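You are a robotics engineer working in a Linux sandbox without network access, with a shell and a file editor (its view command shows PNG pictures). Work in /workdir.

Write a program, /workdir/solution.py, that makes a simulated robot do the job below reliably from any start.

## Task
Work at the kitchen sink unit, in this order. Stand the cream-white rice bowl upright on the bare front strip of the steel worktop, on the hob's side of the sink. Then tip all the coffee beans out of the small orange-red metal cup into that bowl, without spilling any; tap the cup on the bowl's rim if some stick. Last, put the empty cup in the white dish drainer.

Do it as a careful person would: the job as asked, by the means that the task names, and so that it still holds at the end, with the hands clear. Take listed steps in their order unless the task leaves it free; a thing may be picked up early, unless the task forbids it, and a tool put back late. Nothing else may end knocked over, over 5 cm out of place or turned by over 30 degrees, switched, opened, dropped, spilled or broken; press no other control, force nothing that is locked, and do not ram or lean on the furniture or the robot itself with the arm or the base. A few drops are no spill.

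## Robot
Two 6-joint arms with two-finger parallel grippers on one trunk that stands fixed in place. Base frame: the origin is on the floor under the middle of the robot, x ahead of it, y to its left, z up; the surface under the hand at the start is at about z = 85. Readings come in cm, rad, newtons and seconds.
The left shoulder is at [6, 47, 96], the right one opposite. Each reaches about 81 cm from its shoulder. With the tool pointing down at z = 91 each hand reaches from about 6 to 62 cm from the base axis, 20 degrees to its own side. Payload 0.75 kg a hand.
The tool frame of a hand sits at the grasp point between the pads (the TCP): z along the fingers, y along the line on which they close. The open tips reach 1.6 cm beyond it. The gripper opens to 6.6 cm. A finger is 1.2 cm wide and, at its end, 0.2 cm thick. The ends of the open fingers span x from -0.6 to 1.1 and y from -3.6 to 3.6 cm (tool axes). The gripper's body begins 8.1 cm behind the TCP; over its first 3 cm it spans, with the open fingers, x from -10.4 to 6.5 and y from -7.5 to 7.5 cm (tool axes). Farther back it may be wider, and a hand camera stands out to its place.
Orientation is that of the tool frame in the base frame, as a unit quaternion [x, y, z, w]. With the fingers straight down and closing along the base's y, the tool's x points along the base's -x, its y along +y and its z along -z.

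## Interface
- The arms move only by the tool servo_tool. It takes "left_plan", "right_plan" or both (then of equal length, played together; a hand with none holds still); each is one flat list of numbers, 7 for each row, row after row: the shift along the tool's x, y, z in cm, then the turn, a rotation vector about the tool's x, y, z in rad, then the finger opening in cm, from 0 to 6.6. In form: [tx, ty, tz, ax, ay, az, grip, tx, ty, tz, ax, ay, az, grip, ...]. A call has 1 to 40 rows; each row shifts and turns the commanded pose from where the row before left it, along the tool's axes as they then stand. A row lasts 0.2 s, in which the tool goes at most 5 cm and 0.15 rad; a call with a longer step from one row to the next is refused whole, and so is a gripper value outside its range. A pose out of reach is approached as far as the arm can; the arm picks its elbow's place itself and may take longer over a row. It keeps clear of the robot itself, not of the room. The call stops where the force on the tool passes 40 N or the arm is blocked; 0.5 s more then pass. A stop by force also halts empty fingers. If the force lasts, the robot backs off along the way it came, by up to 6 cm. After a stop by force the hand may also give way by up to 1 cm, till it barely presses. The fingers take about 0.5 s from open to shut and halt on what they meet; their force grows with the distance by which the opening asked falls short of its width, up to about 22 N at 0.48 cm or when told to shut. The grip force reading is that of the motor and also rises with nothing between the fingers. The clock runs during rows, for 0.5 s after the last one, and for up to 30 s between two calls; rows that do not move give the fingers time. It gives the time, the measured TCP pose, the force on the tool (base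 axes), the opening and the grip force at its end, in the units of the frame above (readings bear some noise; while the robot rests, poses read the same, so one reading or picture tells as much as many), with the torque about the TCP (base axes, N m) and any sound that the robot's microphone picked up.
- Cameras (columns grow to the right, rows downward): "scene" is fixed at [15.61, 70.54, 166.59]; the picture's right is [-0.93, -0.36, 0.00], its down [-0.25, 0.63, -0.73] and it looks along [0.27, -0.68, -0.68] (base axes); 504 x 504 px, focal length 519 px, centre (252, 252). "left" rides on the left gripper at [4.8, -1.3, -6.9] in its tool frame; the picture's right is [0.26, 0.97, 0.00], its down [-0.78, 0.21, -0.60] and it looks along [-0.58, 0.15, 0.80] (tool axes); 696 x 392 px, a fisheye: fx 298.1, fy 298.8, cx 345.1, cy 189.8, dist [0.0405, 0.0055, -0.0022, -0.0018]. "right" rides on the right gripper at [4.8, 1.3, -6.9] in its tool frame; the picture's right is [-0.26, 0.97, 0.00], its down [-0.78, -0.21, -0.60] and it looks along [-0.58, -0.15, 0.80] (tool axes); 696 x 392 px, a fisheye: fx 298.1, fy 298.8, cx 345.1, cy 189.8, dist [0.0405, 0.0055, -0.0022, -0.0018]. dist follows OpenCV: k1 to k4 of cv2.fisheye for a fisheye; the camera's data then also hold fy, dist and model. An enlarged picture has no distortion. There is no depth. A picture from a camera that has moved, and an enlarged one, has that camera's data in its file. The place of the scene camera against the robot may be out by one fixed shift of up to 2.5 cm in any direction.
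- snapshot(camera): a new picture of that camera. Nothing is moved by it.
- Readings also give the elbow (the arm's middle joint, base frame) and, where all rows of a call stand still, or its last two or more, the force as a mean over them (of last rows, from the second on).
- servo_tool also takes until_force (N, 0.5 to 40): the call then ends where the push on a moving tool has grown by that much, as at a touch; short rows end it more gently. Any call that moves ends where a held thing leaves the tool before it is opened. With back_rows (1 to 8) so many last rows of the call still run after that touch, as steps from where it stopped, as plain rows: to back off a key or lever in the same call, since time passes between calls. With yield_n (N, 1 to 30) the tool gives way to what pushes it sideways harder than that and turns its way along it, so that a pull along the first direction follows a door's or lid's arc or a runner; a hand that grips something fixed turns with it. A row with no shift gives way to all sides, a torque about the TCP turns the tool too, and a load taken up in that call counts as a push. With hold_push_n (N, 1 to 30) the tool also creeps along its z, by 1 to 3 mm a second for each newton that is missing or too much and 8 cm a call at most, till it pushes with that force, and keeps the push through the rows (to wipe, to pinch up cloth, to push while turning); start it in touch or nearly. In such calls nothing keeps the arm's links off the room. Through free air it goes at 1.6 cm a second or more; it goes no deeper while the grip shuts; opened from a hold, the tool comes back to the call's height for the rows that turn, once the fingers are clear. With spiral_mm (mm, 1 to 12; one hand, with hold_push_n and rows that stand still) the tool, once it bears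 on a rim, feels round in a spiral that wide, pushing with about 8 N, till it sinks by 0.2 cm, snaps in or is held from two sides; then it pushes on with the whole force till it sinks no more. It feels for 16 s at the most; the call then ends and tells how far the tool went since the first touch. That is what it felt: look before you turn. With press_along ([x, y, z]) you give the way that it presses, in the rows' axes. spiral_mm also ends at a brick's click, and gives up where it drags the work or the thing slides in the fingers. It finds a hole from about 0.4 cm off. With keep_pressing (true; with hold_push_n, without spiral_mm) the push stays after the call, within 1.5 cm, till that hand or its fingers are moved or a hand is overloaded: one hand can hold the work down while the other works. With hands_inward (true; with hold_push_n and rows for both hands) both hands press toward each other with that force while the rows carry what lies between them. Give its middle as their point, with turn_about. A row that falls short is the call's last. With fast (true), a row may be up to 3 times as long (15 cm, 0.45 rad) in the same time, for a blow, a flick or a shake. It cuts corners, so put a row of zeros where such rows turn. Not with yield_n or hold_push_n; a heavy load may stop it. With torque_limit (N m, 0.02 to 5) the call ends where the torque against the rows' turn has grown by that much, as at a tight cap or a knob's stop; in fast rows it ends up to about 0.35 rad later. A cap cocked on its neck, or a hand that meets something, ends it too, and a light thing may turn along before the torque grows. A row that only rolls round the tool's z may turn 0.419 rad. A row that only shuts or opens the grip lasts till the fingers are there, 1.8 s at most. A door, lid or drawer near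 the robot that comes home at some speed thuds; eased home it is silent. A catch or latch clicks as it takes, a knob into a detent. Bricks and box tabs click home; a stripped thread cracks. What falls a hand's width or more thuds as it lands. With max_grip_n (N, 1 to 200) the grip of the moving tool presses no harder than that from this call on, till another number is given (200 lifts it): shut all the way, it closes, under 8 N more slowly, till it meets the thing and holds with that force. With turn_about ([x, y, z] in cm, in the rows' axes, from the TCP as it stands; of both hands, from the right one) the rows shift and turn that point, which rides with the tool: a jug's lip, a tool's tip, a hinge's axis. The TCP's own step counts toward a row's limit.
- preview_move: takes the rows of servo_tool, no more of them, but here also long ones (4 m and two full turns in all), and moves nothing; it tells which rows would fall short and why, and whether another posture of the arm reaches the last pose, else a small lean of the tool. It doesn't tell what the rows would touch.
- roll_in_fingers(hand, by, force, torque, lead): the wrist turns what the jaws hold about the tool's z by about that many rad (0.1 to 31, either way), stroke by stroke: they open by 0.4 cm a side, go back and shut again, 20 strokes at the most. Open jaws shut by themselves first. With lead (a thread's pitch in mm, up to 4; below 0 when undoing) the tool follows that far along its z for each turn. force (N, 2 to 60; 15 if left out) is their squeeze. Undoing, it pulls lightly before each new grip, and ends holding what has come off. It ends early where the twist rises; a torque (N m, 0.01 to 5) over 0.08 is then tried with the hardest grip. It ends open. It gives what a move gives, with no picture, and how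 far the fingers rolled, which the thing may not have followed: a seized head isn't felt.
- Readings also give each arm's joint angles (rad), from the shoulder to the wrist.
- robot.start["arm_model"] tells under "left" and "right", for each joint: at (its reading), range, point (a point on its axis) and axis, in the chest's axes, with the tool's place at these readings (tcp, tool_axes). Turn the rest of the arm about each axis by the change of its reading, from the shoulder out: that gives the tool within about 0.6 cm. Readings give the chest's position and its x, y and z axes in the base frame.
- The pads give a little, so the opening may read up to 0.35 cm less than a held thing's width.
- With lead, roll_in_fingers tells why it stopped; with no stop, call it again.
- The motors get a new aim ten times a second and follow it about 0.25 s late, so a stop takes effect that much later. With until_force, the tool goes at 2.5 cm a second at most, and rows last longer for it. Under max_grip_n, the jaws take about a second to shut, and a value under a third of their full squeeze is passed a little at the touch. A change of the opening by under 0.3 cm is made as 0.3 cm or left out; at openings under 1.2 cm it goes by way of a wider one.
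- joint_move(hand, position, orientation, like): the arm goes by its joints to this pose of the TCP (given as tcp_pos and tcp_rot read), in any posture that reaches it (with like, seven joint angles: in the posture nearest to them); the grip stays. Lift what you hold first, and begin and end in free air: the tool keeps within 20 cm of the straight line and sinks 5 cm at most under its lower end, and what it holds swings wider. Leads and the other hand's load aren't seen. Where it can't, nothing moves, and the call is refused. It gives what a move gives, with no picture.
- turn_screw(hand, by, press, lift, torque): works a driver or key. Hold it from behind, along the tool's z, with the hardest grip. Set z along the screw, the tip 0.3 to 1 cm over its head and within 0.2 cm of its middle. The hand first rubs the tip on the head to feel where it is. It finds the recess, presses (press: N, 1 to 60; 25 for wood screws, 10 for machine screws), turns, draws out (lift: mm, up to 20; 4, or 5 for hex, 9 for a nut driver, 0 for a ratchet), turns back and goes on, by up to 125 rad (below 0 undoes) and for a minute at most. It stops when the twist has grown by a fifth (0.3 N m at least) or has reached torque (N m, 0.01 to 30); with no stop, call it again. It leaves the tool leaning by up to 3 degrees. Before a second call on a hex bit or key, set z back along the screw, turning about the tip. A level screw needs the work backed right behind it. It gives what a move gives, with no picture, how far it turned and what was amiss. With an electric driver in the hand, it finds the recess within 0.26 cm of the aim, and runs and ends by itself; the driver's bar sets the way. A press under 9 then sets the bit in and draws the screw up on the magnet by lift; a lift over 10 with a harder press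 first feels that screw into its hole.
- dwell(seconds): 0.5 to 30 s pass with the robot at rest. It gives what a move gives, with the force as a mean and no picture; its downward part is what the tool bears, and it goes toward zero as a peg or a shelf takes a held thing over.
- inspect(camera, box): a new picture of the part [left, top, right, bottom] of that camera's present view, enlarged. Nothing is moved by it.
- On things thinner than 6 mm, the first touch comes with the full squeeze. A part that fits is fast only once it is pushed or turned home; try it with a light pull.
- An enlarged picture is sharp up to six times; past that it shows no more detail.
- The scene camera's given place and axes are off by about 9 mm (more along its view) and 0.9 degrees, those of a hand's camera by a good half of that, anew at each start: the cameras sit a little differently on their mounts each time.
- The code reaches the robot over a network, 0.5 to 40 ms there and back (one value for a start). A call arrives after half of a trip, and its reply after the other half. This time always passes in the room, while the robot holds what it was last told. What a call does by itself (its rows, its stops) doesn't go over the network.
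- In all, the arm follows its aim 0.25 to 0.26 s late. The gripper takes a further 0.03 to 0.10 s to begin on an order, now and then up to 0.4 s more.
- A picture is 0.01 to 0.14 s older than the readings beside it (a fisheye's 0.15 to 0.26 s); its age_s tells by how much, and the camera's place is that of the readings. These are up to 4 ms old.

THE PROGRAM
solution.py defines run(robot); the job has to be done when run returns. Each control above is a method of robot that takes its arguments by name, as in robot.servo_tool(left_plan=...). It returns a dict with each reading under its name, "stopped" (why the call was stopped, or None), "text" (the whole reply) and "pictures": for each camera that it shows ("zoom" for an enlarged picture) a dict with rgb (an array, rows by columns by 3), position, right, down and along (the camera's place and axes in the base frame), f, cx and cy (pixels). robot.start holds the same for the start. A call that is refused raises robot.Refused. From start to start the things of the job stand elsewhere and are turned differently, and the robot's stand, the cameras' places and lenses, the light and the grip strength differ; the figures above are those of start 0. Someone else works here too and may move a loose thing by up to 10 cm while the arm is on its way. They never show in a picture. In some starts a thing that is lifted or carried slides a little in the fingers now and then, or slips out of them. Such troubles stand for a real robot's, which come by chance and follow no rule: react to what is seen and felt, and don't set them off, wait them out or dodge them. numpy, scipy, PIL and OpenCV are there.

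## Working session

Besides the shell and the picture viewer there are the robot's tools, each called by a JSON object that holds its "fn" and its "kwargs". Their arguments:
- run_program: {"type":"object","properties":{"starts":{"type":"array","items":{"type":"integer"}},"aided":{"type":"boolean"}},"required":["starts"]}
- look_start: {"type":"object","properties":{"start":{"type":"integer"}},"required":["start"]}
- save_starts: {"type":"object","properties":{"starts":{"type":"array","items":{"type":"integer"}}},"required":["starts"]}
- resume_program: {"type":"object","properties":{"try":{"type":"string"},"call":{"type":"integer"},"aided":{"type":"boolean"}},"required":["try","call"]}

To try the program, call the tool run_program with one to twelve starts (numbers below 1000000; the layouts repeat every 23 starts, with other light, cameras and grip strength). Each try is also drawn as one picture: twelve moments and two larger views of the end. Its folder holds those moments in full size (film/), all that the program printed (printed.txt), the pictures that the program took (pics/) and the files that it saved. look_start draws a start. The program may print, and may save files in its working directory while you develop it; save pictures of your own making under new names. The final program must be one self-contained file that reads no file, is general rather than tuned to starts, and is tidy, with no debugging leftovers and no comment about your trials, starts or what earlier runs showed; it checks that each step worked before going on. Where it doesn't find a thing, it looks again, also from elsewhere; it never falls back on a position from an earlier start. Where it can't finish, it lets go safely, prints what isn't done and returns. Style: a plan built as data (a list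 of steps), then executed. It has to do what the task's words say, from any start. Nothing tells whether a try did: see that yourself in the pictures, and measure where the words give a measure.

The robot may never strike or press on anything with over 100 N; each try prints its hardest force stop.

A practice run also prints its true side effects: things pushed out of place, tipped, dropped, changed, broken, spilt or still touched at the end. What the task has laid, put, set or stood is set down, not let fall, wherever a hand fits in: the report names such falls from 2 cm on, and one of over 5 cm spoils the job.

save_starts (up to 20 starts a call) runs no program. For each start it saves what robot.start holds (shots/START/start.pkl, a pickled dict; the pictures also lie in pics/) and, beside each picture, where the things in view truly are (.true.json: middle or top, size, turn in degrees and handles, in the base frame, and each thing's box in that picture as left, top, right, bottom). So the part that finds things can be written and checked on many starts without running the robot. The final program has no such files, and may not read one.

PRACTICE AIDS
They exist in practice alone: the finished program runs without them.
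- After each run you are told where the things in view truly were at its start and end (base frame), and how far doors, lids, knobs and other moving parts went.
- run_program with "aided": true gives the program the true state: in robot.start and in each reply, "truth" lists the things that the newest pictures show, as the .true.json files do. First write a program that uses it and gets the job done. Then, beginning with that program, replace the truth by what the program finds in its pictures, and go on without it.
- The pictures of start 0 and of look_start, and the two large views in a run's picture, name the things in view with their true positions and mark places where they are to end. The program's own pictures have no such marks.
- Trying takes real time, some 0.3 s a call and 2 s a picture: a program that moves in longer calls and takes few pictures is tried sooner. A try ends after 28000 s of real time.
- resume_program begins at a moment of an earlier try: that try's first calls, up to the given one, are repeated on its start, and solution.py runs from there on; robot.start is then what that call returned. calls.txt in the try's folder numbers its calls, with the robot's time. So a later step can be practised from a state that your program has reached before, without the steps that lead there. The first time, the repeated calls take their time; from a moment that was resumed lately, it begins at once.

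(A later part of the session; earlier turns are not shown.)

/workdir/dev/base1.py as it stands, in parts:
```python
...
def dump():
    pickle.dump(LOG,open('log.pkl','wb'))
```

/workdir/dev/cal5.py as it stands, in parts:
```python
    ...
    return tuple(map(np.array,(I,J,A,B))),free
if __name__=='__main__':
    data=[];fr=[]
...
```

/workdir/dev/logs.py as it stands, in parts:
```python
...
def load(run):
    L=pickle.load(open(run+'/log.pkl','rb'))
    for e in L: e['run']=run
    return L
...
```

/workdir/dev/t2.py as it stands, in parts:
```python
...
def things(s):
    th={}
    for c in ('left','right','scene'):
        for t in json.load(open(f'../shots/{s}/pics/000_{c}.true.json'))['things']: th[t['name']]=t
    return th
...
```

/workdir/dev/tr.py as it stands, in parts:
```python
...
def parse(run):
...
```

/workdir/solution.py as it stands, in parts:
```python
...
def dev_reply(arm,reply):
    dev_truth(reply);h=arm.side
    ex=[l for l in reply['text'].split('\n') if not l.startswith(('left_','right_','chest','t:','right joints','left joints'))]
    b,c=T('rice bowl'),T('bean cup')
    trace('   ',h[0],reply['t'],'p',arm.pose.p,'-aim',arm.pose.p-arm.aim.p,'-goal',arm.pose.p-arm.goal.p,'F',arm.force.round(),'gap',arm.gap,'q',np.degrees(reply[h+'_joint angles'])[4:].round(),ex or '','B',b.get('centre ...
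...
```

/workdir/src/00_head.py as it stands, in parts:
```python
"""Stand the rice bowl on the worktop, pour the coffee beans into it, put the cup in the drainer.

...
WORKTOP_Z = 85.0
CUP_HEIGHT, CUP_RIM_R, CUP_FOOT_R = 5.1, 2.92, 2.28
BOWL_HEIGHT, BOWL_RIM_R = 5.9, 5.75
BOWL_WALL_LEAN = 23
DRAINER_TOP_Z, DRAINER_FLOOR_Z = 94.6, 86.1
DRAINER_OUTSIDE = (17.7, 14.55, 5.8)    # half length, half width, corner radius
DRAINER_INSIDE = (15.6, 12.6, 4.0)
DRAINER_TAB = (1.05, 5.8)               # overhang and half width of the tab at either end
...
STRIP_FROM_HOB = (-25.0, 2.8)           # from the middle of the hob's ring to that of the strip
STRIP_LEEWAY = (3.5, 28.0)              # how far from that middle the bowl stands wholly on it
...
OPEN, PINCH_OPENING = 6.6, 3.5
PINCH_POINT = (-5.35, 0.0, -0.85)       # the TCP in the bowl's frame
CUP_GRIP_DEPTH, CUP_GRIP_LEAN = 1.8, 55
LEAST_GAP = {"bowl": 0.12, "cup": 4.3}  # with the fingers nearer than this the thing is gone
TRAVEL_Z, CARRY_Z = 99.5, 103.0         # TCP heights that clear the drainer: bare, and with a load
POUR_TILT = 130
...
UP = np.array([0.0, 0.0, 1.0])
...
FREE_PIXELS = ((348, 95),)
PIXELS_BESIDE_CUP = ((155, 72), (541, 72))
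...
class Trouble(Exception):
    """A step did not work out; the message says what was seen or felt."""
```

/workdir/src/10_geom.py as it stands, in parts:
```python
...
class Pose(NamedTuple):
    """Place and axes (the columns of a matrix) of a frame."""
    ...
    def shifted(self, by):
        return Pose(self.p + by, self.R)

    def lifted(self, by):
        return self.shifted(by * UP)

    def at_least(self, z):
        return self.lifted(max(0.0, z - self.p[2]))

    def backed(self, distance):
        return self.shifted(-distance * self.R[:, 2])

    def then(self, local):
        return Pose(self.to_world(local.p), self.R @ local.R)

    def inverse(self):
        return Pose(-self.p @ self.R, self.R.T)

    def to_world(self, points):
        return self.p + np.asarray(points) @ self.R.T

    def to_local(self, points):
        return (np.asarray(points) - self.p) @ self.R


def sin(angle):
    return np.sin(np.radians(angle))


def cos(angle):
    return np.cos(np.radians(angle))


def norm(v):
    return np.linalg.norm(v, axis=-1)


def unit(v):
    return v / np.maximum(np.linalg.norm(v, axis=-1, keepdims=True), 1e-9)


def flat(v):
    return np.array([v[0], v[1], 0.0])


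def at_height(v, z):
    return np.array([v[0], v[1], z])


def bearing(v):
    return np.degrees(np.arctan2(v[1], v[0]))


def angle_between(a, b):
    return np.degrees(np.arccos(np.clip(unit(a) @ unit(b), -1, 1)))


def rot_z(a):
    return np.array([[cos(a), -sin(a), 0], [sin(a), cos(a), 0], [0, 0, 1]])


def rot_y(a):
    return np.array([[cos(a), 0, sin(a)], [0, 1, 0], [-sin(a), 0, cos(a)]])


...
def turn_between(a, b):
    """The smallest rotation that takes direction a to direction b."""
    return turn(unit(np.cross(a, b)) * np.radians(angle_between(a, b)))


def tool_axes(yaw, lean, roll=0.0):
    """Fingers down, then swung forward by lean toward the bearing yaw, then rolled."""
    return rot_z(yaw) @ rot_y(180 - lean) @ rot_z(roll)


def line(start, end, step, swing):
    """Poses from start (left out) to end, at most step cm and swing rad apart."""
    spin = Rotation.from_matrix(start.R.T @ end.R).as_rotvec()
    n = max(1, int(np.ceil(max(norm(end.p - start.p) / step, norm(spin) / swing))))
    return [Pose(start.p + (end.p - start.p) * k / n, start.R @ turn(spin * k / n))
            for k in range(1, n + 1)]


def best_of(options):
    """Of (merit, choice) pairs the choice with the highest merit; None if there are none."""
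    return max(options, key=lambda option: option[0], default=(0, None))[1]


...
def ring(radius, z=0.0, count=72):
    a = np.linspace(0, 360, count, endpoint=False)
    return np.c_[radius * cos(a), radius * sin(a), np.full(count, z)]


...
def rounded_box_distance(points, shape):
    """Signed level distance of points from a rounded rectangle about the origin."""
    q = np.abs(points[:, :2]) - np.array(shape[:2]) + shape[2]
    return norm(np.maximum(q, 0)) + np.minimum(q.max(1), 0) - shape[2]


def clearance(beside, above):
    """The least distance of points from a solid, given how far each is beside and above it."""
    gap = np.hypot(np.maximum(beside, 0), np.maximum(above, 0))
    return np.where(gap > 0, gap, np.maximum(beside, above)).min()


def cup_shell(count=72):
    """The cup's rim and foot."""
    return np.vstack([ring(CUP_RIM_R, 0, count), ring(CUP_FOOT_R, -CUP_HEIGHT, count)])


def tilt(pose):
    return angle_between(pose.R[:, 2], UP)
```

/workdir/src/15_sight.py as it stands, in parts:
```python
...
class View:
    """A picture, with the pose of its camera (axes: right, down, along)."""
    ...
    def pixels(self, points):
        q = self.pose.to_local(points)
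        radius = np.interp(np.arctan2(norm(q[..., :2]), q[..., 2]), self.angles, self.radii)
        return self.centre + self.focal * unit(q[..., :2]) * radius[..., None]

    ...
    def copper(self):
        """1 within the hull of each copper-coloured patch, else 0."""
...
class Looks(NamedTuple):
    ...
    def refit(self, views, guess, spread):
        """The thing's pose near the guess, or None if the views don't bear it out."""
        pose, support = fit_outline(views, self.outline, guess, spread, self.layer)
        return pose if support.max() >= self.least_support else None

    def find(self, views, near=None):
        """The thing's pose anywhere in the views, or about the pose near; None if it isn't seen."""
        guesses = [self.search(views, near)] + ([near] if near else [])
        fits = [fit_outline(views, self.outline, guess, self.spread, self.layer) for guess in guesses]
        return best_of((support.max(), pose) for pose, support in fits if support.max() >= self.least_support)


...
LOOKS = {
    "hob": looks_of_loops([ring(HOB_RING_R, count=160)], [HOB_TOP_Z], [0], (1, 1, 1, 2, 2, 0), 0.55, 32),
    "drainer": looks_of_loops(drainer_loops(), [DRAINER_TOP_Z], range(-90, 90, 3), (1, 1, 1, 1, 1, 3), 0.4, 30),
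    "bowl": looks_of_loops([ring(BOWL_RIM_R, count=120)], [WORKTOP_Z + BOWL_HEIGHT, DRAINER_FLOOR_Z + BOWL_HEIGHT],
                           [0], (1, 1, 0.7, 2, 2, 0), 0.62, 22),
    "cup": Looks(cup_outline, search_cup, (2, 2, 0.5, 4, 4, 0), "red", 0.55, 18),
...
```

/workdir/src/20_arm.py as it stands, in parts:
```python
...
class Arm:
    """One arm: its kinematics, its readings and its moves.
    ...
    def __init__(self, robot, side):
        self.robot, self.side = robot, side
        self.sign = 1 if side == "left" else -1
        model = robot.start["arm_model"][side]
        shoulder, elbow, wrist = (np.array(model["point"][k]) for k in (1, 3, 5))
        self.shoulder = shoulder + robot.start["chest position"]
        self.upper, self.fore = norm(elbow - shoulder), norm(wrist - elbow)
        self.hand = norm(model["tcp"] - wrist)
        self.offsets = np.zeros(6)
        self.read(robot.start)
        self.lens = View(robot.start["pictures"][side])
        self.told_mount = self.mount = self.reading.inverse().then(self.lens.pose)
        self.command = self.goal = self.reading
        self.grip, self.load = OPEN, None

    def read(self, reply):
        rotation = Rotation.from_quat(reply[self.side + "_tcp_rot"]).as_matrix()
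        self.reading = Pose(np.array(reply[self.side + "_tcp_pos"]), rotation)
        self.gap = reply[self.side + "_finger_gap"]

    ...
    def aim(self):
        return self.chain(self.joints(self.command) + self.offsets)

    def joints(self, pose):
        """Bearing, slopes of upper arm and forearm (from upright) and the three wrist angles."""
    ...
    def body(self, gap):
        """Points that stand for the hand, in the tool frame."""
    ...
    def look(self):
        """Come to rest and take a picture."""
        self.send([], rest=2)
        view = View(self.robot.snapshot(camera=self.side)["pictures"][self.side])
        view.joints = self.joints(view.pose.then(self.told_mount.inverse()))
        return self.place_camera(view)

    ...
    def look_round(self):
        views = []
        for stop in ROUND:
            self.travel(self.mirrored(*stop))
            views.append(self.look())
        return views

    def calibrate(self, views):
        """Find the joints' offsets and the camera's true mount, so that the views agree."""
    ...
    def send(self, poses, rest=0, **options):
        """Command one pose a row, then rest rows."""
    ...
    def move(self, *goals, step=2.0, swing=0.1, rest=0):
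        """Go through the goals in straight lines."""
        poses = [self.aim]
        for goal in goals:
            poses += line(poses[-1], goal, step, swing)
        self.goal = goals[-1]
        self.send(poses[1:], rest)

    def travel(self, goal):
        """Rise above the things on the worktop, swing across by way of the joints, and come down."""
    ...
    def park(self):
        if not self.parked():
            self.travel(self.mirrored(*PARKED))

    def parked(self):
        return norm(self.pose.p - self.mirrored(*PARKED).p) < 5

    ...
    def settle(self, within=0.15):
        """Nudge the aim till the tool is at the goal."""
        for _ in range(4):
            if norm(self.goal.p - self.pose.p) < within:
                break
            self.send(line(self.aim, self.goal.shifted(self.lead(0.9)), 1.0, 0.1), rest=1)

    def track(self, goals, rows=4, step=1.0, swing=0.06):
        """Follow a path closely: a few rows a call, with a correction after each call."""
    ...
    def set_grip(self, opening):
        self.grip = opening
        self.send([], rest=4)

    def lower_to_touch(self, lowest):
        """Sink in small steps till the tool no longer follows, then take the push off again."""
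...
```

```bash
cd /workdir && cat > src/30_kitchen.py <<'E'


# ---------------------------------------------------------------- planning

SQUARE_GRIP = Pose(-CUP_GRIP_DEPTH * UP, tool_axes(0, CUP_GRIP_LEAN)).inverse()


def grip_lean(held):
    """The lean of the tool at which the cup, held at this pose in the tool frame, is upright."""
    return angle_between(held.R[:, 2], -UP)


def above(pose):
    """Where the hand comes from to set a thing down at this pose, and goes after letting go."""
    return pose.backed(3).lifted(8.5)


def plan_viewpoint(arm, target, distance, direction=-UP, yaws=range(-120, 121, 15), leans=range(-20, 51, 5)):
    """A pose from which a free part of the hand's picture shows the target, about along direction."""
    options = []
    for pixel in PIXELS_BESIDE_CUP if arm.load else FREE_PIXELS:
        sight = arm.sight(pixel)
        for axes in itertools.starmap(tool_axes, itertools.product(yaws, leans)):
            along = axes @ sight
            pose = Pose(target - distance * along - axes @ arm.mount.p, axes)
            farther = max(0.0, TRAVEL_Z + 1.5 * bool(arm.load) - pose.p[2]) / max(-along[2], 0.1)
            pose = pose.shifted(-farther * along)
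            slack = arm.slack(pose)
            if slack > 0 and farther < 12:
                awkward = angle_between(along, direction) / 25 + abs(arm.joints(pose)[5]) / 200 + farther / 8
                options.append((min(slack, 2) - awkward, pose))
    return best_of(options)


def pour_pose(bowl, held, axes):
    """The tool pose with these axes at which the cup's lip hangs just over the bowl's middle."""
    cup = Pose(np.zeros(3), axes).then(held)
    mouth, angle = cup.R[:, 2], tilt(cup)
    lip = cup.p + CUP_RIM_R * unit(mouth[2] * mouth - UP) * min(1, angle / 50)
    place = bowl.p - lip + unit(flat(mouth)) * np.interp(angle, [0, 60, 100], [0, 0.5, -0.8])
    height = bowl.p[2] + np.interp(angle, [0, 60, 90], [1.5, 1.1, 0.9]) - cup.to_world(cup_shell())[:, 2].min()
    return Pose(at_height(place, height), axes)


def pour_path(bowl, held, yaw, way):
    """25 poses that turn the cup over: a half roll with the fingers going down, then a swing up."""
    upright = grip_lean(held)
    rolls = np.r_[np.linspace(0, 180, 13), np.full(12, 180)]
    sinking = np.interp(rolls[:13], [0, 45, 90, 135, 180], [1, 0.58, 0.36, 0.27, 0.22]) * upright
    leans = np.r_[sinking, np.linspace(sinking[-1], min(POUR_TILT - upright, 78), 13)[1:]]
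    return [pour_pose(bowl, held, tool_axes(yaw, lean, way * roll)) for lean, roll in zip(leans, rolls)]


def tap_pose(bowl, held, axes):
    """The tool pose with these axes at which the overturned cup's side lies on the bowl's rim."""
    cup = Pose(np.zeros(3), axes).then(held)
    mouth = cup.R[:, 2]
    side = cup.p - 2.2 * mouth + np.interp(2.2, [0, CUP_HEIGHT], [CUP_RIM_R, CUP_FOOT_R]) * unit(mouth[2] * mouth - UP)
    return Pose(bowl.p - BOWL_RIM_R * unit(flat(mouth)) - side, axes)


class Kitchen:
    """Where the things were last seen, and the poses in which an arm can work on them.

    A plan that the arm cannot reach, or that has no room, comes out as None.
    """

    def __init__(self):
        self.at = {}

    @property
    def strip(self):
        """The middle of the worktop's front strip."""
        return at_height(self.at["hob"].p[:2] + STRIP_FROM_HOB, WORKTOP_Z)

    def on_strip(self, bowl):
        off = np.abs(bowl.p - self.strip - BOWL_HEIGHT * UP)
        return bool(all(off < (*STRIP_LEEWAY, 1.5)))

    def in_drainer(self, cup):
        return rounded_box_distance(self.at["drainer"].to_local([cup.p]), DRAINER_INSIDE)[0] < -CUP_RIM_R

    def room(self, points, poses, *vessels):
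        """How far points that ride through the poses keep off the drainer and the named vessels."""
        points = np.vstack([pose.to_world(points) for pose in poses])
        q = self.at["drainer"].to_local(points)
        inside = -rounded_box_distance(q, DRAINER_INSIDE) + 0.2 * np.clip(q[:, 2], -9, 0)
        outside = rounded_box_distance(q, np.add(DRAINER_OUTSIDE, (DRAINER_TAB[0], 0, 0)))
        gaps = [clearance(np.maximum(inside, outside), q[:, 2] - 0.2)]
        for name in vessels:
            q = points - self.at[name].p
            gaps.append(clearance(norm(q[:, :2]) - (BOWL_RIM_R if name == "bowl" else CUP_RIM_R), q[:, 2]))
        return min(gaps)

    def pinch(self, arm):
        """The pose in which the fingers straddle the bowl's rim."""
        hand, options = arm.body(PINCH_OPENING), []
        for yaw, lean, roll in itertools.product(range(-180, 180, 10), (19, 23, 27, 35, 45), (-90, 90)):
            pose = self.at["bowl"].then(Pose(rot_z(yaw) @ PINCH_POINT, tool_axes(yaw, lean, roll)))
            slack = arm.slack(pose, pose.backed(8))
            if slack > 0 and (room := self.room(hand, [pose, pose.backed(4)], "cup")) > 0.4:
                awkward = abs(lean - BOWL_WALL_LEAN) / 15 + abs(arm.joints(pose)[5]) / 300 + 0.3 * (roll * arm.sign < 0)
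                options.append((0.7 * min(slack, 2) + min(room, 2) - awkward, pose))
        return best_of(options)

    def setting(self, arm, spot, pinch):
        """The pose that stands the bowl on the spot, if it is carried there from the pinch."""
        hand, start, options = arm.body(PINCH_OPENING), pinch.backed(5).at_least(CARRY_Z), []
        roll = -90 if pinch.R[2, 1] > 0 else 90
        for yaw in bearing(pinch.R[:, 2]) + np.arange(-90, 91, 10):
            pose = spot.then(Pose(rot_z(yaw) @ PINCH_POINT, tool_axes(yaw, BOWL_WALL_LEAN, roll)))
            slack = arm.slack(pose, *line(start, above(pose).at_least(CARRY_Z), 8, 0.3)[1:])
            if slack > 0 and (room := self.room(hand, [pose], "cup")) > 1:
                options.append((min(slack, 4) + min(room, 3) - abs(yaw - bearing(pinch.R[:, 2])) / 60, pose))
        return best_of(options)

    def bowl_move(self, arm, pourers):
        """Pinch, setting pose and spot that bring the bowl to where one of the pourers can fill it."""
        pinch, spots = self.pinch(arm), []
        for dx, dy in itertools.product((0, -1.5), range(-24, 25, 2)):
            spot = Pose(self.strip + (dx, dy, BOWL_HEIGHT), np.eye(3))
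            apart, room = norm(flat(spot.p - self.at["cup"].p)), self.room(ring(BOWL_RIM_R), [spot])
            if pinch and apart > 12 and room > 0.8:
                spots.append((0.5 * min(apart, 20) + 0.4 * min(room, 4) - abs(dy) / 10 - abs(dx) / 3, spot))
        for least_slack in (1.5, 0):
            for _, spot in sorted(spots, key=lambda option: -option[0]):
                if any(self.pour(pourer, spot, SQUARE_GRIP, least_slack) for pourer in pourers):
                    if setting := self.setting(arm, spot, pinch):
                        return pinch, setting, spot
        return None

    def cup_grasp(self, arm):
        """The pose in which the fingers lie on either side of the cup, a little under its rim."""
        hand, options = arm.body(OPEN), []
        for yaw, lean in itertools.product(range(-90, 91, 5), (CUP_GRIP_LEAN, CUP_GRIP_LEAN - 10)):
            pose = Pose(self.at["cup"].to_world(-CUP_GRIP_DEPTH * UP), tool_axes(yaw, lean))
            slack = arm.slack(pose, pose.backed(8), pose.at_least(TRAVEL_Z), pose.backed(8).at_least(TRAVEL_Z))
            if slack > 0 and (room := self.room(hand, [pose, pose.backed(4), pose.backed(8)], "bowl")) > 0.6:
                options.append((min(slack, 3) + min(room, 3) - abs(yaw) / 60 - (CUP_GRIP_LEAN - lean) / 5, pose))
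        return best_of(options)

    def pour(self, arm, bowl, held, least_slack=0):
        """The bearing of the hand and the way of its roll for a pour into this bowl."""
        hand, options = np.vstack([arm.body(OPEN), held.to_world(cup_shell(16))]), []
        if norm(bowl.p - arm.shoulder) > arm.upper + arm.fore + arm.hand / 2:
            return None
        for yaw, way in itertools.product(range(-90, 91, 10), (-1, 1)):
            path = pour_path(bowl, held, yaw, way)[::2]
            slack = arm.slack(*path)
            if slack > least_slack and (room := self.room(hand, path)) > 0.8:
                options.append((min(slack, 4) + min(room, 3) - abs(yaw) / 40, (yaw, way)))
        return best_of(options)

    def showing(self, arm, viewer, held, slope):
        """Poses in which one hand tips the cup's mouth toward the camera of the other."""
        place, facing = np.array([self.strip[0] - 1, 9 * arm.sign, CARRY_Z]), np.array([0, -arm.sign * cos(slope), sin(slope)])
        shown, seeing = [], []
        for yaw in range(-150, 151, 10):
            axes = tool_axes(yaw, grip_lean(held))
            axes = turn_between(axes @ rot_y(5) @ held.R[:, 2], facing) @ axes
            pose = Pose(place - axes @ held.p, axes)
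            if abs(yaw) <= 90 and pose.to_world(arm.body(OPEN))[:, 2].min() > DRAINER_TOP_Z + 1.5:
                shown.append((min(arm.slack(pose), 3) - abs(yaw) / 100, pose))
            sight = viewer.sight(FREE_PIXELS[0])
            axes = turn_between(tool_axes(yaw, 0) @ sight, -facing) @ tool_axes(yaw, 0)
            pose = Pose(place + 30 * facing - axes @ viewer.mount.p, axes)
            seeing.append((viewer.slack(pose), pose))
        return best_of(shown), best_of(seeing)

    def stowage(self, arm, held):
        """The pose that stands the cup on the drainer's floor with the hand clear of its walls."""
        hand, options = np.vstack([arm.body(OPEN), held.to_world(cup_shell(16))]), []
        for yaw, nod in itertools.product(range(-90, 91, 10), (0, 7)):
            axes = tool_axes(yaw, grip_lean(held) - nod)
            for u, w in itertools.product(np.arange(-7.5, 7.6, 1.5), np.arange(-4.5, 4.6, 1.5)):
                mouth = at_height(self.at["drainer"].to_world([u, w, 0]), DRAINER_FLOOR_Z + CUP_HEIGHT)
                pose = Pose(mouth - axes @ held.p, axes)
                slack = arm.slack(pose, above(pose))
                if slack > 0 and (room := self.room(hand, [pose, *line(pose, above(pose), 4, 1)[:2]])) > 0.5:
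                    options.append((0.6 * min(slack, 2) + min(room, 3) - nod / 20 - abs(yaw) / 200, pose))
        return best_of(options)
E
cat > src/40_job.py <<'E'


# ---------------------------------------------------------------- the job

def needed(plan, what):
    if plan is None:
        raise Trouble(f"there is no way to {what}")
    return plan


class Job:
    """The steps of the job, and what is known of its progress."""

    def __init__(self, robot):
        self.robot, self.kitchen = robot, Kitchen()
        self.arm, self.idle = Arm(robot, "left"), Arm(robot, "right")
        self.seen = set()       # the things that were seen in their place since last handled
        self.held = None        # the cup's pose in the tool frame
        self.taken_at = None    # the tool's pose where its load was picked up
        self.surveyed = self.poured = self.cup_empty = False

    # What holds.

    def bowl_stands(self):
        return "bowl" in self.seen and self.kitchen.on_strip(self.kitchen.at["bowl"])

    def cup_stowed(self):
        return self.poured and "cup" in self.seen and self.kitchen.in_drainer(self.kitchen.at["cup"])

    def hands_clear(self):
        return all(arm.parked() and not arm.load for arm in (self.arm, self.idle))

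    # Looking.

    def note(self, name, pose):
        """Keep a sighting; all but the cup, which may stand on the worktop's lip, are level."""
        self.kitchen.at[name] = pose if name == "cup" else Pose(pose.p, rot_z(bearing(pose.R[:, 0])))
        self.seen.add(name)

    def survey(self):
        """Change to the other arm, and let it look round to find its own errors and the things."""
        self.surveyed = False
        self.arm, self.idle = self.idle, self.arm
        self.idle.park()
        views = self.arm.look_round()
        self.arm.calibrate(views)
        for name, looks in LOOKS.items():
            if found := looks.find(views):
                self.note(name, found)
        if missing := [name for name in LOOKS if name not in self.kitchen.at]:
            raise Trouble(f"the {self.arm.side} hand did not see the " + " or the ".join(missing))
        self.surveyed = True

    def locate(self, name):
        """Find a thing afresh: from above, else from the sides, else from all round. Gives how far it has moved."""
        arm, looks, last = self.arm, LOOKS[name], self.kitchen.at[name]
        views, found = [], None
        for farther, direction in ((0, (0, 0, -1)), (10, (0, 0.6, -1)), (10, (0, -0.6, -1)), (10, (0.8, 0, -1))):
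            viewpoint = not found and plan_viewpoint(arm, last.p, looks.viewing_distance + farther, np.array(direction))
            if viewpoint:
                arm.travel(viewpoint)
                views.append(arm.look())
                found = looks.find(views, last)
        self.seen.discard(name)
        found = found or looks.find(arm.look_round())
        if not found:
            raise Trouble(f"the {name} is not to be seen")
        self.note(name, found)
        return norm(found.p - last.p)

    def check_grip(self):
        """See how the cup now sits in the fingers."""
        view = self.arm.look()
        tool = view.pose.then(self.arm.mount.inverse())
        if cup := LOOKS["cup"].refit([view], tool.then(self.held), (2, 0.4, 2, 4, 10, 0)):
            self.held = tool.inverse().then(cup)

    def beans_in_cup(self, slope):
        """Show the cup's inside to the other hand's camera."""
        shown, seeing = self.kitchen.showing(self.arm, self.idle, self.held, slope)
        self.arm.travel(needed(shown, "show the cup to the other hand"))
        try:
            self.idle.travel(seeing)
            view = self.idle.look()
            box = cup_box(view, self.arm.pose.then(self.held).p)
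            zoom = View(self.robot.inspect(camera=self.idle.side, box=box)["pictures"]["zoom"])
        finally:
            self.idle.park()
        return shows_beans(zoom)

    # Handling.

    def choose_arm(self, able, what):
        """Go on with the present arm if it is able, else with the other one."""
        if not able(self.arm):
            needed(able(self.idle), what)
            self.survey()

    def pick_up(self, name, grasp, opening):
        """Close in on a thing, aiming anew at each stop; grip it, and lift it a little."""
        arm, at = self.arm, self.kitchen.at
        arm.travel(grasp.backed(8))
        arm.grip = opening
        for back in (8, 4.5):
            arm.track([grasp.backed(back)])
            arm.settle(0.3)
            seen = LOOKS[name].refit([arm.look()], at[name], (0.6, 0.6, 0.6, 3, 3, 0))
            if not seen or norm(seen.p - at[name].p) > 1.5:
                raise Trouble(f"the {name} is no longer where it was")
            hold = -CUP_GRIP_DEPTH * UP * (name == "cup")
            grasp = grasp.shifted(seen.to_world(hold) - at[name].to_world(hold))
            self.note(name, seen)
        arm.track([grasp], rows=2, step=0.8)
        arm.settle()
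        self.seen.discard(name)
        arm.set_grip(0)
        arm.load, self.taken_at = name, grasp
        arm.move(grasp.lifted(3), step=0.6)

    def set_down(self, pose, opening):
        """From above the pose, lower the load till it stands; let go and draw back."""
        arm = self.arm
        arm.track([pose.lifted(4), pose.lifted(1.6)])
        arm.lower_to_touch(pose.p[2] - 2.5)
        arm.load = None
        arm.set_grip(opening)
        arm.move(above(arm.aim), step=1.2, rest=4)
        arm.settle(1.0)
        arm.grip = OPEN

    def put_back(self):
        """Set down what the hand holds where it was picked up."""
        if self.arm.load:
            self.arm.move(self.arm.aim.at_least(CARRY_Z), above(self.taken_at).at_least(CARRY_Z), above(self.taken_at))
            self.set_down(self.taken_at, OPEN if self.arm.load == "cup" else PINCH_OPENING)

    def recover(self):
        """After a trouble: take note of a lost load, and bring an empty hand up into free air."""
        arm = self.arm
        if arm.load and arm.gap < LEAST_GAP[arm.load]:
            last = self.kitchen.at[arm.load]
            self.kitchen.at[arm.load] = Pose(at_height(arm.pose.p, last.p[2]), np.eye(3))
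            arm.load = None
        if not arm.load:
            arm.grip = max(arm.grip, PINCH_OPENING)
            arm.move(arm.aim.at_least(TRAVEL_Z), step=1.2, rest=3)
            arm.grip = OPEN

    # The steps.

    def pourers(self):
        kitchen = self.kitchen
        return [arm for arm in (self.arm, self.idle) if kitchen.cup_grasp(arm) and kitchen.stowage(arm, SQUARE_GRIP)]

    def take_bowl(self):
        self.put_back()
        self.choose_arm(lambda arm: self.kitchen.bowl_move(arm, self.pourers()), "move the bowl")
        if self.locate("bowl") > 1.5:
            self.locate("drainer")
        if self.bowl_stands():
            return
        pinch, self.setting, self.spot = needed(self.kitchen.bowl_move(self.arm, self.pourers()), "move the bowl")
        self.pick_up("bowl", pinch, PINCH_OPENING)

    def stand_bowl(self):
        arm, over = self.arm, above(self.setting)
        arm.move(arm.goal.backed(5).at_least(CARRY_Z), step=1.5, rest=3)
        arm.settle(1.0)
        arm.move(over.at_least(CARRY_Z), over, swing=0.08)
        self.set_down(self.setting, PINCH_OPENING)
        self.kitchen.at["bowl"] = self.spot
        self.locate("bowl")
        if not self.bowl_stands():
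            raise Trouble("the bowl is not on the strip")

    def take_cup(self):
        kitchen = self.kitchen
        self.choose_arm(lambda arm: kitchen.cup_grasp(arm) and kitchen.stowage(arm, SQUARE_GRIP)
                        and kitchen.pour(arm, kitchen.at["bowl"], SQUARE_GRIP), "pour from the cup")
        self.locate("cup")
        if self.cup_stowed():
            return
        grasp = needed(kitchen.cup_grasp(self.arm), "grip the cup")
        self.held = Pose(-CUP_GRIP_DEPTH * UP, rot_z(-bearing(grasp.R[:, 2])) @ grasp.R).inverse()
        self.pick_up("cup", grasp, OPEN)
        self.check_grip()

    def aim_at_bowl(self):
        """Carry the cup, nearly upright, to where the bowl shows beside it, and see where that is now."""
        arm, kitchen, looks = self.arm, self.kitchen, LOOKS["bowl"]
        yaw, _ = needed(kitchen.pour(arm, kitchen.at["bowl"], self.held), "pour into the bowl")
        arm.move(arm.goal.at_least(TRAVEL_Z), step=1.2)
        views, leans = [], grip_lean(self.held) - np.array([15, 20, 25])
        for distance, turned in ((20, 0), (30, 0), (30, 45), (30, -45)):
            viewpoint = plan_viewpoint(arm, kitchen.at["bowl"].p, distance, -UP, yaw + turned + np.arange(-30, 31, 10), leans)
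            if viewpoint:
                arm.move(viewpoint, step=1.5, swing=0.08)
                views.append(arm.look())
                if found := looks.find(views, kitchen.at["bowl"]):
                    return self.note("bowl", found)
        self.seen.discard("bowl")
        raise Trouble("the bowl is not to be seen beside the cup")

    def pour(self, tap=False):
        arm, kitchen = self.arm, self.kitchen
        self.aim_at_bowl()
        self.check_grip()
        if not self.bowl_stands():
            raise Trouble("the bowl is no longer on the strip")
        bowl = kitchen.at["bowl"]
        style = kitchen.pour(arm, bowl, self.held)
        if not style or abs(grip_lean(self.held) - CUP_GRIP_LEAN) > 20:
            self.put_back()
            raise Trouble("the cup cannot be poured as it is held")
        arm.move(pour_path(bowl, self.held, *style)[0].lifted(2.5), step=1.5, swing=0.08)
        passed = []
        try:
            for leg, swing in ((slice(0, 7), 0.1), (slice(7, 13), 0.1), (slice(13, 19), 0.03), (slice(19, 25), 0.03)):
                self.check_grip()
                poses = pour_path(bowl, self.held, *style)[leg]
                passed += poses
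                arm.track(poses, swing=swing)
            arm.send([], rest=8)
            self.poured = True
            if tap:
                self.tap(bowl, passed[-3])
        finally:
            if arm.gap >= LEAST_GAP["cup"]:
                arm.move(*[pose.lifted(2) for pose in reversed(passed)])

    def tap(self, bowl, tipped):
        """Knock the overturned cup's side lightly on the bowl's rim, each time a little harder."""
        arm = self.arm
        self.check_grip()
        touch = tap_pose(bowl, self.held, tipped.R)
        arm.track([tipped.lifted(1), touch.lifted(3), touch.lifted(1.5)])
        arm.settle()
        raised = arm.aim
        for depth in (0.1, 0.25, 0.4):
            arm.send([raised.lifted(-1.5 - depth)], rest=1)
            arm.send([raised.lifted(1.5), raised])
        arm.track([touch.lifted(3)])

    def empty_cup(self):
        self.looks_in_cup = getattr(self, "looks_in_cup", 0) + 1
        self.cup_empty = not self.beans_in_cup((45, 35, 55)[self.looks_in_cup % 3 - 1])
        if not self.cup_empty:
            self.pour(tap=True)

    def stow_cup(self):
        arm, kitchen = self.arm, self.kitchen
        self.locate("drainer")
        self.check_grip()
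        pose = kitchen.stowage(arm, self.held)
        if not pose:
            self.put_back()
            raise Trouble("the cup cannot be set in the drainer as it is held")
        over = above(pose)
        arm.travel(over.shifted(-8 * unit(flat(over.p - arm.shoulder))).at_least(CARRY_Z))
        arm.move(over)
        place = pose.then(self.held)
        self.check_grip()
        self.set_down(pose.shifted(place.p - pose.then(self.held).p), OPEN)
        kitchen.at["cup"] = Pose(place.p, np.eye(3))
        self.locate("cup")
        if not self.cup_stowed():
            raise Trouble("the cup is not in the drainer")

    def withdraw(self):
        self.put_back()
        self.arm.park()
        self.idle.park()


class Step(NamedTuple):
    name: str
    action: Callable
    done: Callable
    vital: bool = True      # whether the later steps have to wait for this one


PLAN = [
    Step("find the things", Job.survey, lambda job: job.surveyed),
    Step("take the bowl", Job.take_bowl, lambda job: job.arm.load == "bowl" or job.bowl_stands()),
    Step("stand the bowl on the front strip", Job.stand_bowl, Job.bowl_stands),
    Step("take the cup", Job.take_cup, lambda job: job.arm.load == "cup" or job.cup_stowed()),
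    Step("tip the beans into the bowl", Job.pour, lambda job: job.poured),
    Step("get the last bean out of the cup", Job.empty_cup, lambda job: job.cup_empty, vital=False),
    Step("put the cup in the drainer", Job.stow_cup, Job.cup_stowed),
    Step("draw the hands back", Job.withdraw, Job.hands_clear),
]
TRIES = 5


def attempt(job, name, action):
    """Run an action; on trouble say so and get the hand out of it."""
    try:
        action(job)
    except Trouble as trouble:
        print(f"Trouble, trying to {name}: {trouble}.")
        if action is not Job.recover:
            attempt(job, "get clear", Job.recover)


def run(robot):
    """Keep working on the first step of the plan that does not hold, till all do or one runs out of tries."""
    job, tries = Job(robot), Counter()
    while True:
        step = next((step for step in PLAN if not step.done(job) and (step.vital or tries[step] < TRIES)), None)
        if step is None or tries[step] == TRIES:
            break
        tries[step] += 1
        attempt(job, step.name, step.action)
    if not job.hands_clear():
        attempt(job, "let go", Job.withdraw)
    undone = [step.name for step in PLAN if not step.done(job)]
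    print("Not done: " + "; ".join(undone) + "." if undone else "The job is done.")
E
cat >> src/15_sight.py <<'E'


def cup_box(view, expected):
    """The box [left, top, right, bottom] round the copper patch that lies where the cup is expected."""
    count, _, stats, middles = cv2.connectedComponentsWithStats(view.copper.astype(np.uint8))
    pixel, size = view.pixels(expected), view.focal[0] * CUP_RIM_R / norm(expected - view.pose.p)
    middle = best_of((stats[k, cv2.CC_STAT_AREA], middles[k]) for k in range(1, count)
                     if norm(middles[k] - pixel) < 3 * size and stats[k, cv2.CC_STAT_AREA] > size ** 2)
    if middle is None:
        raise Trouble("the other hand does not see the cup")
    half = 1.8 * size
    middle = np.clip(middle, half, np.array(view.rgb.shape[1::-1]) - half - 1)
    return [int(v) for v in (*(middle - half), *(middle + half))]


def shows_beans(zoom):
    return False
E
cat > dev/hooks.py <<'E'


# ======== development hooks (not part of the program)
import pickle, sys, time, traceback
np.set_printoptions(precision=2,suppress=True,linewidth=220)
DEV={'truth':{}, 'log':[], 'trace':[], 'job':None, 'calls':0,'t':0}
def trace(*a): DEV['trace'].append(' '.join(str(x) for x in a))
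def dev_truth(reply):
    for t in reply.get('truth') or []: DEV['truth'][t['name']]=t
def T(name):
    for k,t in DEV['truth'].items():
        if name in k: return t
    return {}
def dev_where():
    f=sys._getframe();names=[]
    while f:
        if isinstance(f.f_locals.get('self'),(Job,Arm)) and f.f_code.co_name not in('send','look') and not f.f_code.co_name.startswith(('<','dev')): names.append(f.f_code.co_name)
        f=f.f_back
    return '/'.join(names[::-1])
class Proxy:
    def __init__(s,r): s.r=r;s.start=r.start;s.Refused=r.Refused;dev_truth(r.start)
    def servo_tool(s,**k):
        reply=s.r.servo_tool(**k);dev_truth(reply);DEV['calls']+=1;DEV['t']=reply['t'];job=DEV['job']
        h='left' if 'left_plan' in k else 'right';arm=job.arm if job.arm.side==h else job.idle
        arm.read(reply)
        ex=[l for l in reply['text'].split('\n') if not l.startswith(('left_','right_','chest','t:','right joints','left joints'))]
        b,c=T('rice bowl'),T('bean cup')
        trace(DEV['calls'],h[0],reply['t'],dev_where(),'p',arm.pose.p,'-goal',arm.pose.p-arm.goal.p,'F',np.round(reply[h+'_wrist_force']),'gap',arm.gap,ex or '','B',b.get('centre'),b.get('tilt'),'C',c.get('centre'),c.get('tilt'))
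        return reply
    def pic(s,reply):
        dev_truth(reply);DEV['calls']+=1;job=DEV['job']
        pic=dict(list(reply['pictures'].values())[0]);rgb=pic.pop('rgb');pic['png']=cv2.imencode('.png',rgb)[1].tobytes()
        DEV['log'].append(dict(tag=dev_where(),pic=pic,cam=list(reply['pictures'])[0],truth=dict(DEV['truth']),at={k:tuple(v) for k,v in job.kitchen.at.items()},held=job.held and tuple(job.held),
            arms={a.side:dict(offsets=a.offsets,mount=tuple(a.mount),told=tuple(a.told_mount),pose=tuple(a.pose),gap=a.gap) for a in (job.arm,job.idle)}))
        trace(DEV['calls'],'PIC',len(DEV['log'])-1,dev_where());return reply
    def snapshot(s,**k): return s.pic(s.r.snapshot(**k))
    def inspect(s,**k): return s.pic(s.r.inspect(**k))
def dev_wrap(cls,name,after):
    old=getattr(cls,name) if cls else globals()[name]
    def dev_new(*a,**k):
        t=time.process_time();r=old(*a,**k);after(r,time.process_time()-t,*a,**k);return r
    setattr(cls,name,dev_new) if cls else globals().__setitem__(name,dev_new)
dev_wrap(Job,'__init__',lambda r,t,job,robot:DEV.__setitem__('job',job))
dev_wrap(None,'fit_outline',lambda r,t,views,o,guess,*a:trace('      fit',r[0].p,'tilt %.0f'%tilt(r[0]),'shift',r[0].p-guess.p,'support',r[1] if len(r[1])<5 else r[1].max().round(2)))
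dev_wrap(Job,'note',lambda r,t,job,name,pose:trace('      NOTE',name,pose.p,'tilt %.0f'%tilt(pose),'true',T({'hob':'worktop','cup':'bean cup','bowl':'rice bowl'}.get(name,name)).get('top' if name=='hob' else 'centre')))
dev_wrap(Job,'check_grip',lambda r,t,job:trace('      HELD',job.held.p,'lean %.0f'%grip_lean(job.held)))
dev_wrap(Arm,'calibrate',lambda r,t,arm,v:trace('      CAL',arm.offsets,arm.mount.p-arm.told_mount.p,'%.1fs'%t))
for _n in ('bowl_move','cup_grasp','pour','stowage'):
    dev_wrap(Kitchen,_n,lambda r,t,k,arm,*a,_n=_n:trace('      PLAN',_n,arm.side,'%.1fs'%t,(r.p,'yaw %.0f lean %.0f'%(bearing(r.R[:,2]),angle_between(r.R[:,2],-UP))) if isinstance(r,Pose) else r if r is None or _n=='pour' else [(x.p,'%.0f/%.0f'%(bearing(x.R[:,2]),angle_between(x.R[:,2],-UP))) for x in r]))
_print=print
def print(*a): trace('>>>',*a);_print(*a)
_run=run
def run(robot):
    try: _run(Proxy(robot))
    except Exception: print(traceback.format_exc())
    finally:
        pickle.dump(DEV['log'],open('log.pkl','wb'));open('trace.txt','w').write('\n'.join(DEV['trace'])+'\n')
E
cat > mk.sh <<'E'
#!/bin/bash
# usage: mk.sh [extra dev files]   (no arguments: the final program)
cd /workdir && cat src/00_head.py src/10_geom.py src/15_sight.py src/20_arm.py src/30_kitchen.py src/40_job.py "$@" > solution.py && python3 -c "import ast;ast.parse(open('solution.py').read())" && wc -l solution.py
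E
chmod +x mk.sh && ./mk.sh dev/hooks.py
cat > dev/lib.py <<'E'
import pickle,types,numpy as np,glob,os,sys
def build(*files):
    files=files or sorted(glob.glob('/workdir/src/*.py'))
    ns={};exec(compile('\n'.join(open(os.path.join('/workdir',f)).read() for f in files),'src','exec'),ns);return types.SimpleNamespace(**ns),ns
class Fake:
    class Refused(Exception): pass
    def __init__(s,n=0): s.start=pickle.load(open(f'/workdir/shots/{n}/start.pkl','rb'))
E
cat > dev/p1.py <<'E'
from lib import *
import json,time
m,ns=build();globals().update(ns)
np.set_printoptions(precision=1,suppress=True,linewidth=200)
def truth(n):
    out={}
    for f in glob.glob(f'/workdir/shots/{n}/**/*.true.json',recursive=True):
        d=json.load(open(f))
        for t in (d if isinstance(d,list) else d.get('things',d)): out[t['name']]=t
    return out
def kitchen(n):
    t=truth(n);g=lambda s:[v for k,v in t.items() if s in k][0];K=Kitchen();dr=g('drainer');d=np.array(dr['centre'])
    K.at=dict(hob=Pose(at_height(d+[2.3,-33.5,0],86.6),np.eye(3)),drainer=Pose(at_height(d,94.6),rot_z(dr['yaw'])),bowl=Pose(np.array(g('rice bowl')['centre'])+[0,0,2.95],np.eye(3)),cup=Pose(np.array(g('bean cup')['centre'])+[0,0,2.5],np.eye(3)))
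    return K
d=lambda x:None if x is None else '%s %.0f/%.0f'%(x.p,bearing(x.R[:,2]),angle_between(x.R[:,2],-UP))
if __name__=='__main__':
  for n in map(int,sys.argv[1:]):
    K=kitchen(n);arms=[Arm(Fake(n),s) for s in('right','left')];t=time.time()
    P=[a for a in arms if K.cup_grasp(a) and K.stowage(a,SQUARE_GRIP)];t1=time.time()
    print(n,'cup',K.at['cup'].p,'strip',K.strip,'pourers',[a.side for a in P],'%.1fs'%(t1-t))
    for a in arms:
        t=time.time();r=K.bowl_move(a,P);print('   ',a.side,r and [d(x) for x in r],'%.1fs'%(time.time()-t))
        if r: break
    K.at['bowl']=r[2]
    for a in P:
        s=K.pour(a,r[2],SQUARE_GRIP);o=arms[1-arms.index(a)]
        if s:
            sh=[K.showing(a,o,SQUARE_GRIP,e) for e in (45,35,55)];a.load='cup'
            print('   ',a.side,'grasp',d(K.cup_grasp(a)),'pour',s,'stow',d(K.stowage(a,SQUARE_GRIP)),'show',[(x and round(a.slack(x),1),round(o.slack(y),1)) for x,y in sh],'side',d(plan_viewpoint(a,r[2].p,20,-UP,s[0]+np.arange(-30,31,10),[40,35,30])),'dr',d(plan_viewpoint(a,K.at['drainer'].p,30)));a.load=None
E
cd dev && python3 p1.py 0 1 2 12 13 2>&1 | sed 's/np.float64//g'
```

```text
1213 solution.py
0 cup [ 33.  -12.7  90. ] strip [ 37. -28.  85.] pourers ['right', 'left'] 1.8s
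    right ['[51.9 -0.5 91.1] 40/23', '[ 33.6 -36.1  90.1] 50/23', '[ 37.  -32.   90.9] 0/180'] 0.3s
    right grasp [ 33.  -12.7  88.2] 10/55 pour (-10, -1) stow [59.3  5.7 89.4] 50/55 show [((4.4), (9.0)), ((4.4), (8.8)), ((4.5), (7.6))] side [ 32.7 -22.3 101.2] 20/30 dr [ 41.6   4.2 110.7] 60/40
1 cup [27.3  0.9 90.2] strip [ 32. -28.  85.] pourers ['right', 'left'] 2.2s
    right ['[46.9 -0.5 91.1] 40/19', '[ 30.2 -33.   90.1] 70/23', '[ 32.  -28.   90.9] 0/180'] 0.3s
    right grasp [27.3  0.9 88.4] 40/55 pour (-10, -1) stow [57.5  4.6 89.4] 30/55 show [((3.4), (9.1)), ((3.3), (8.8)), ((3.4), (8.7))] side [ 27.7 -18.3 101.2] 20/30 dr [ 38.2  -2.2 111.8] 90/30
2 cup [28.2 -4.4 90. ] strip [ 32. -38.  85.] pourers ['right', 'left'] 2.1s
    right ['[45.7 -6.2 91.1] -10/19', '[ 31.1 -32.7  90.1] -80/23', '[ 32.  -38.   90.9] 0/180'] 0.3s
    right grasp [28.2 -4.4 88.2] 35/55 pour (-50, -1) stow [57.9 -8.4 89.4] 0/55 show [((3.4), (9.1)), ((3.3), (8.8)), ((3.4), (8.7))] side [ 35.  -27.9 101.2] -20/30 dr [ 40.8 -17.4 112. ] 120/20
12 cup [28.1 -7.5 90. ] strip [ 32. -28.  85.] pourers ['right', 'left'] 2.2s
    right ['[46.9 -0.5 91.1] 40/19', '[ 30.2 -33.   90.1] 70/23', '[ 32.  -28.   90.9] 0/180'] 0.3s
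    right grasp [28.1 -7.5 88.2] 35/55 pour (-10, -1) stow [57.5  4.6 89.4] 30/55 show [((3.4), (9.1)), ((3.3), (8.8)), ((3.4), (8.8))] side [ 27.8 -18.2 101.2] 20/30 dr [ 38.2  -2.  111.8] 90/30
13 cup [27.2 19.8 90.2] strip [ 32. -13.  85.] pourers ['left'] 1.9s
    right None 0.1s
    left ['[46.9 14.5 91.1] 40/19', '[27.4 -0.3 90.1] -30/23', '[32.  -3.  90.9] 0/180'] 2.2s
    left grasp [27.2 19.8 88.4] 45/55 pour (-10, 1) stow [57.9 16.6 89.4] 0/55 show [((3.4), (9.0)), ((3.3), (9.0)), ((3.4), (9.0))] side [ 24.8 -10.9 101.1] -40/30 dr [ 44.   30.7 112.1] -150/5
```

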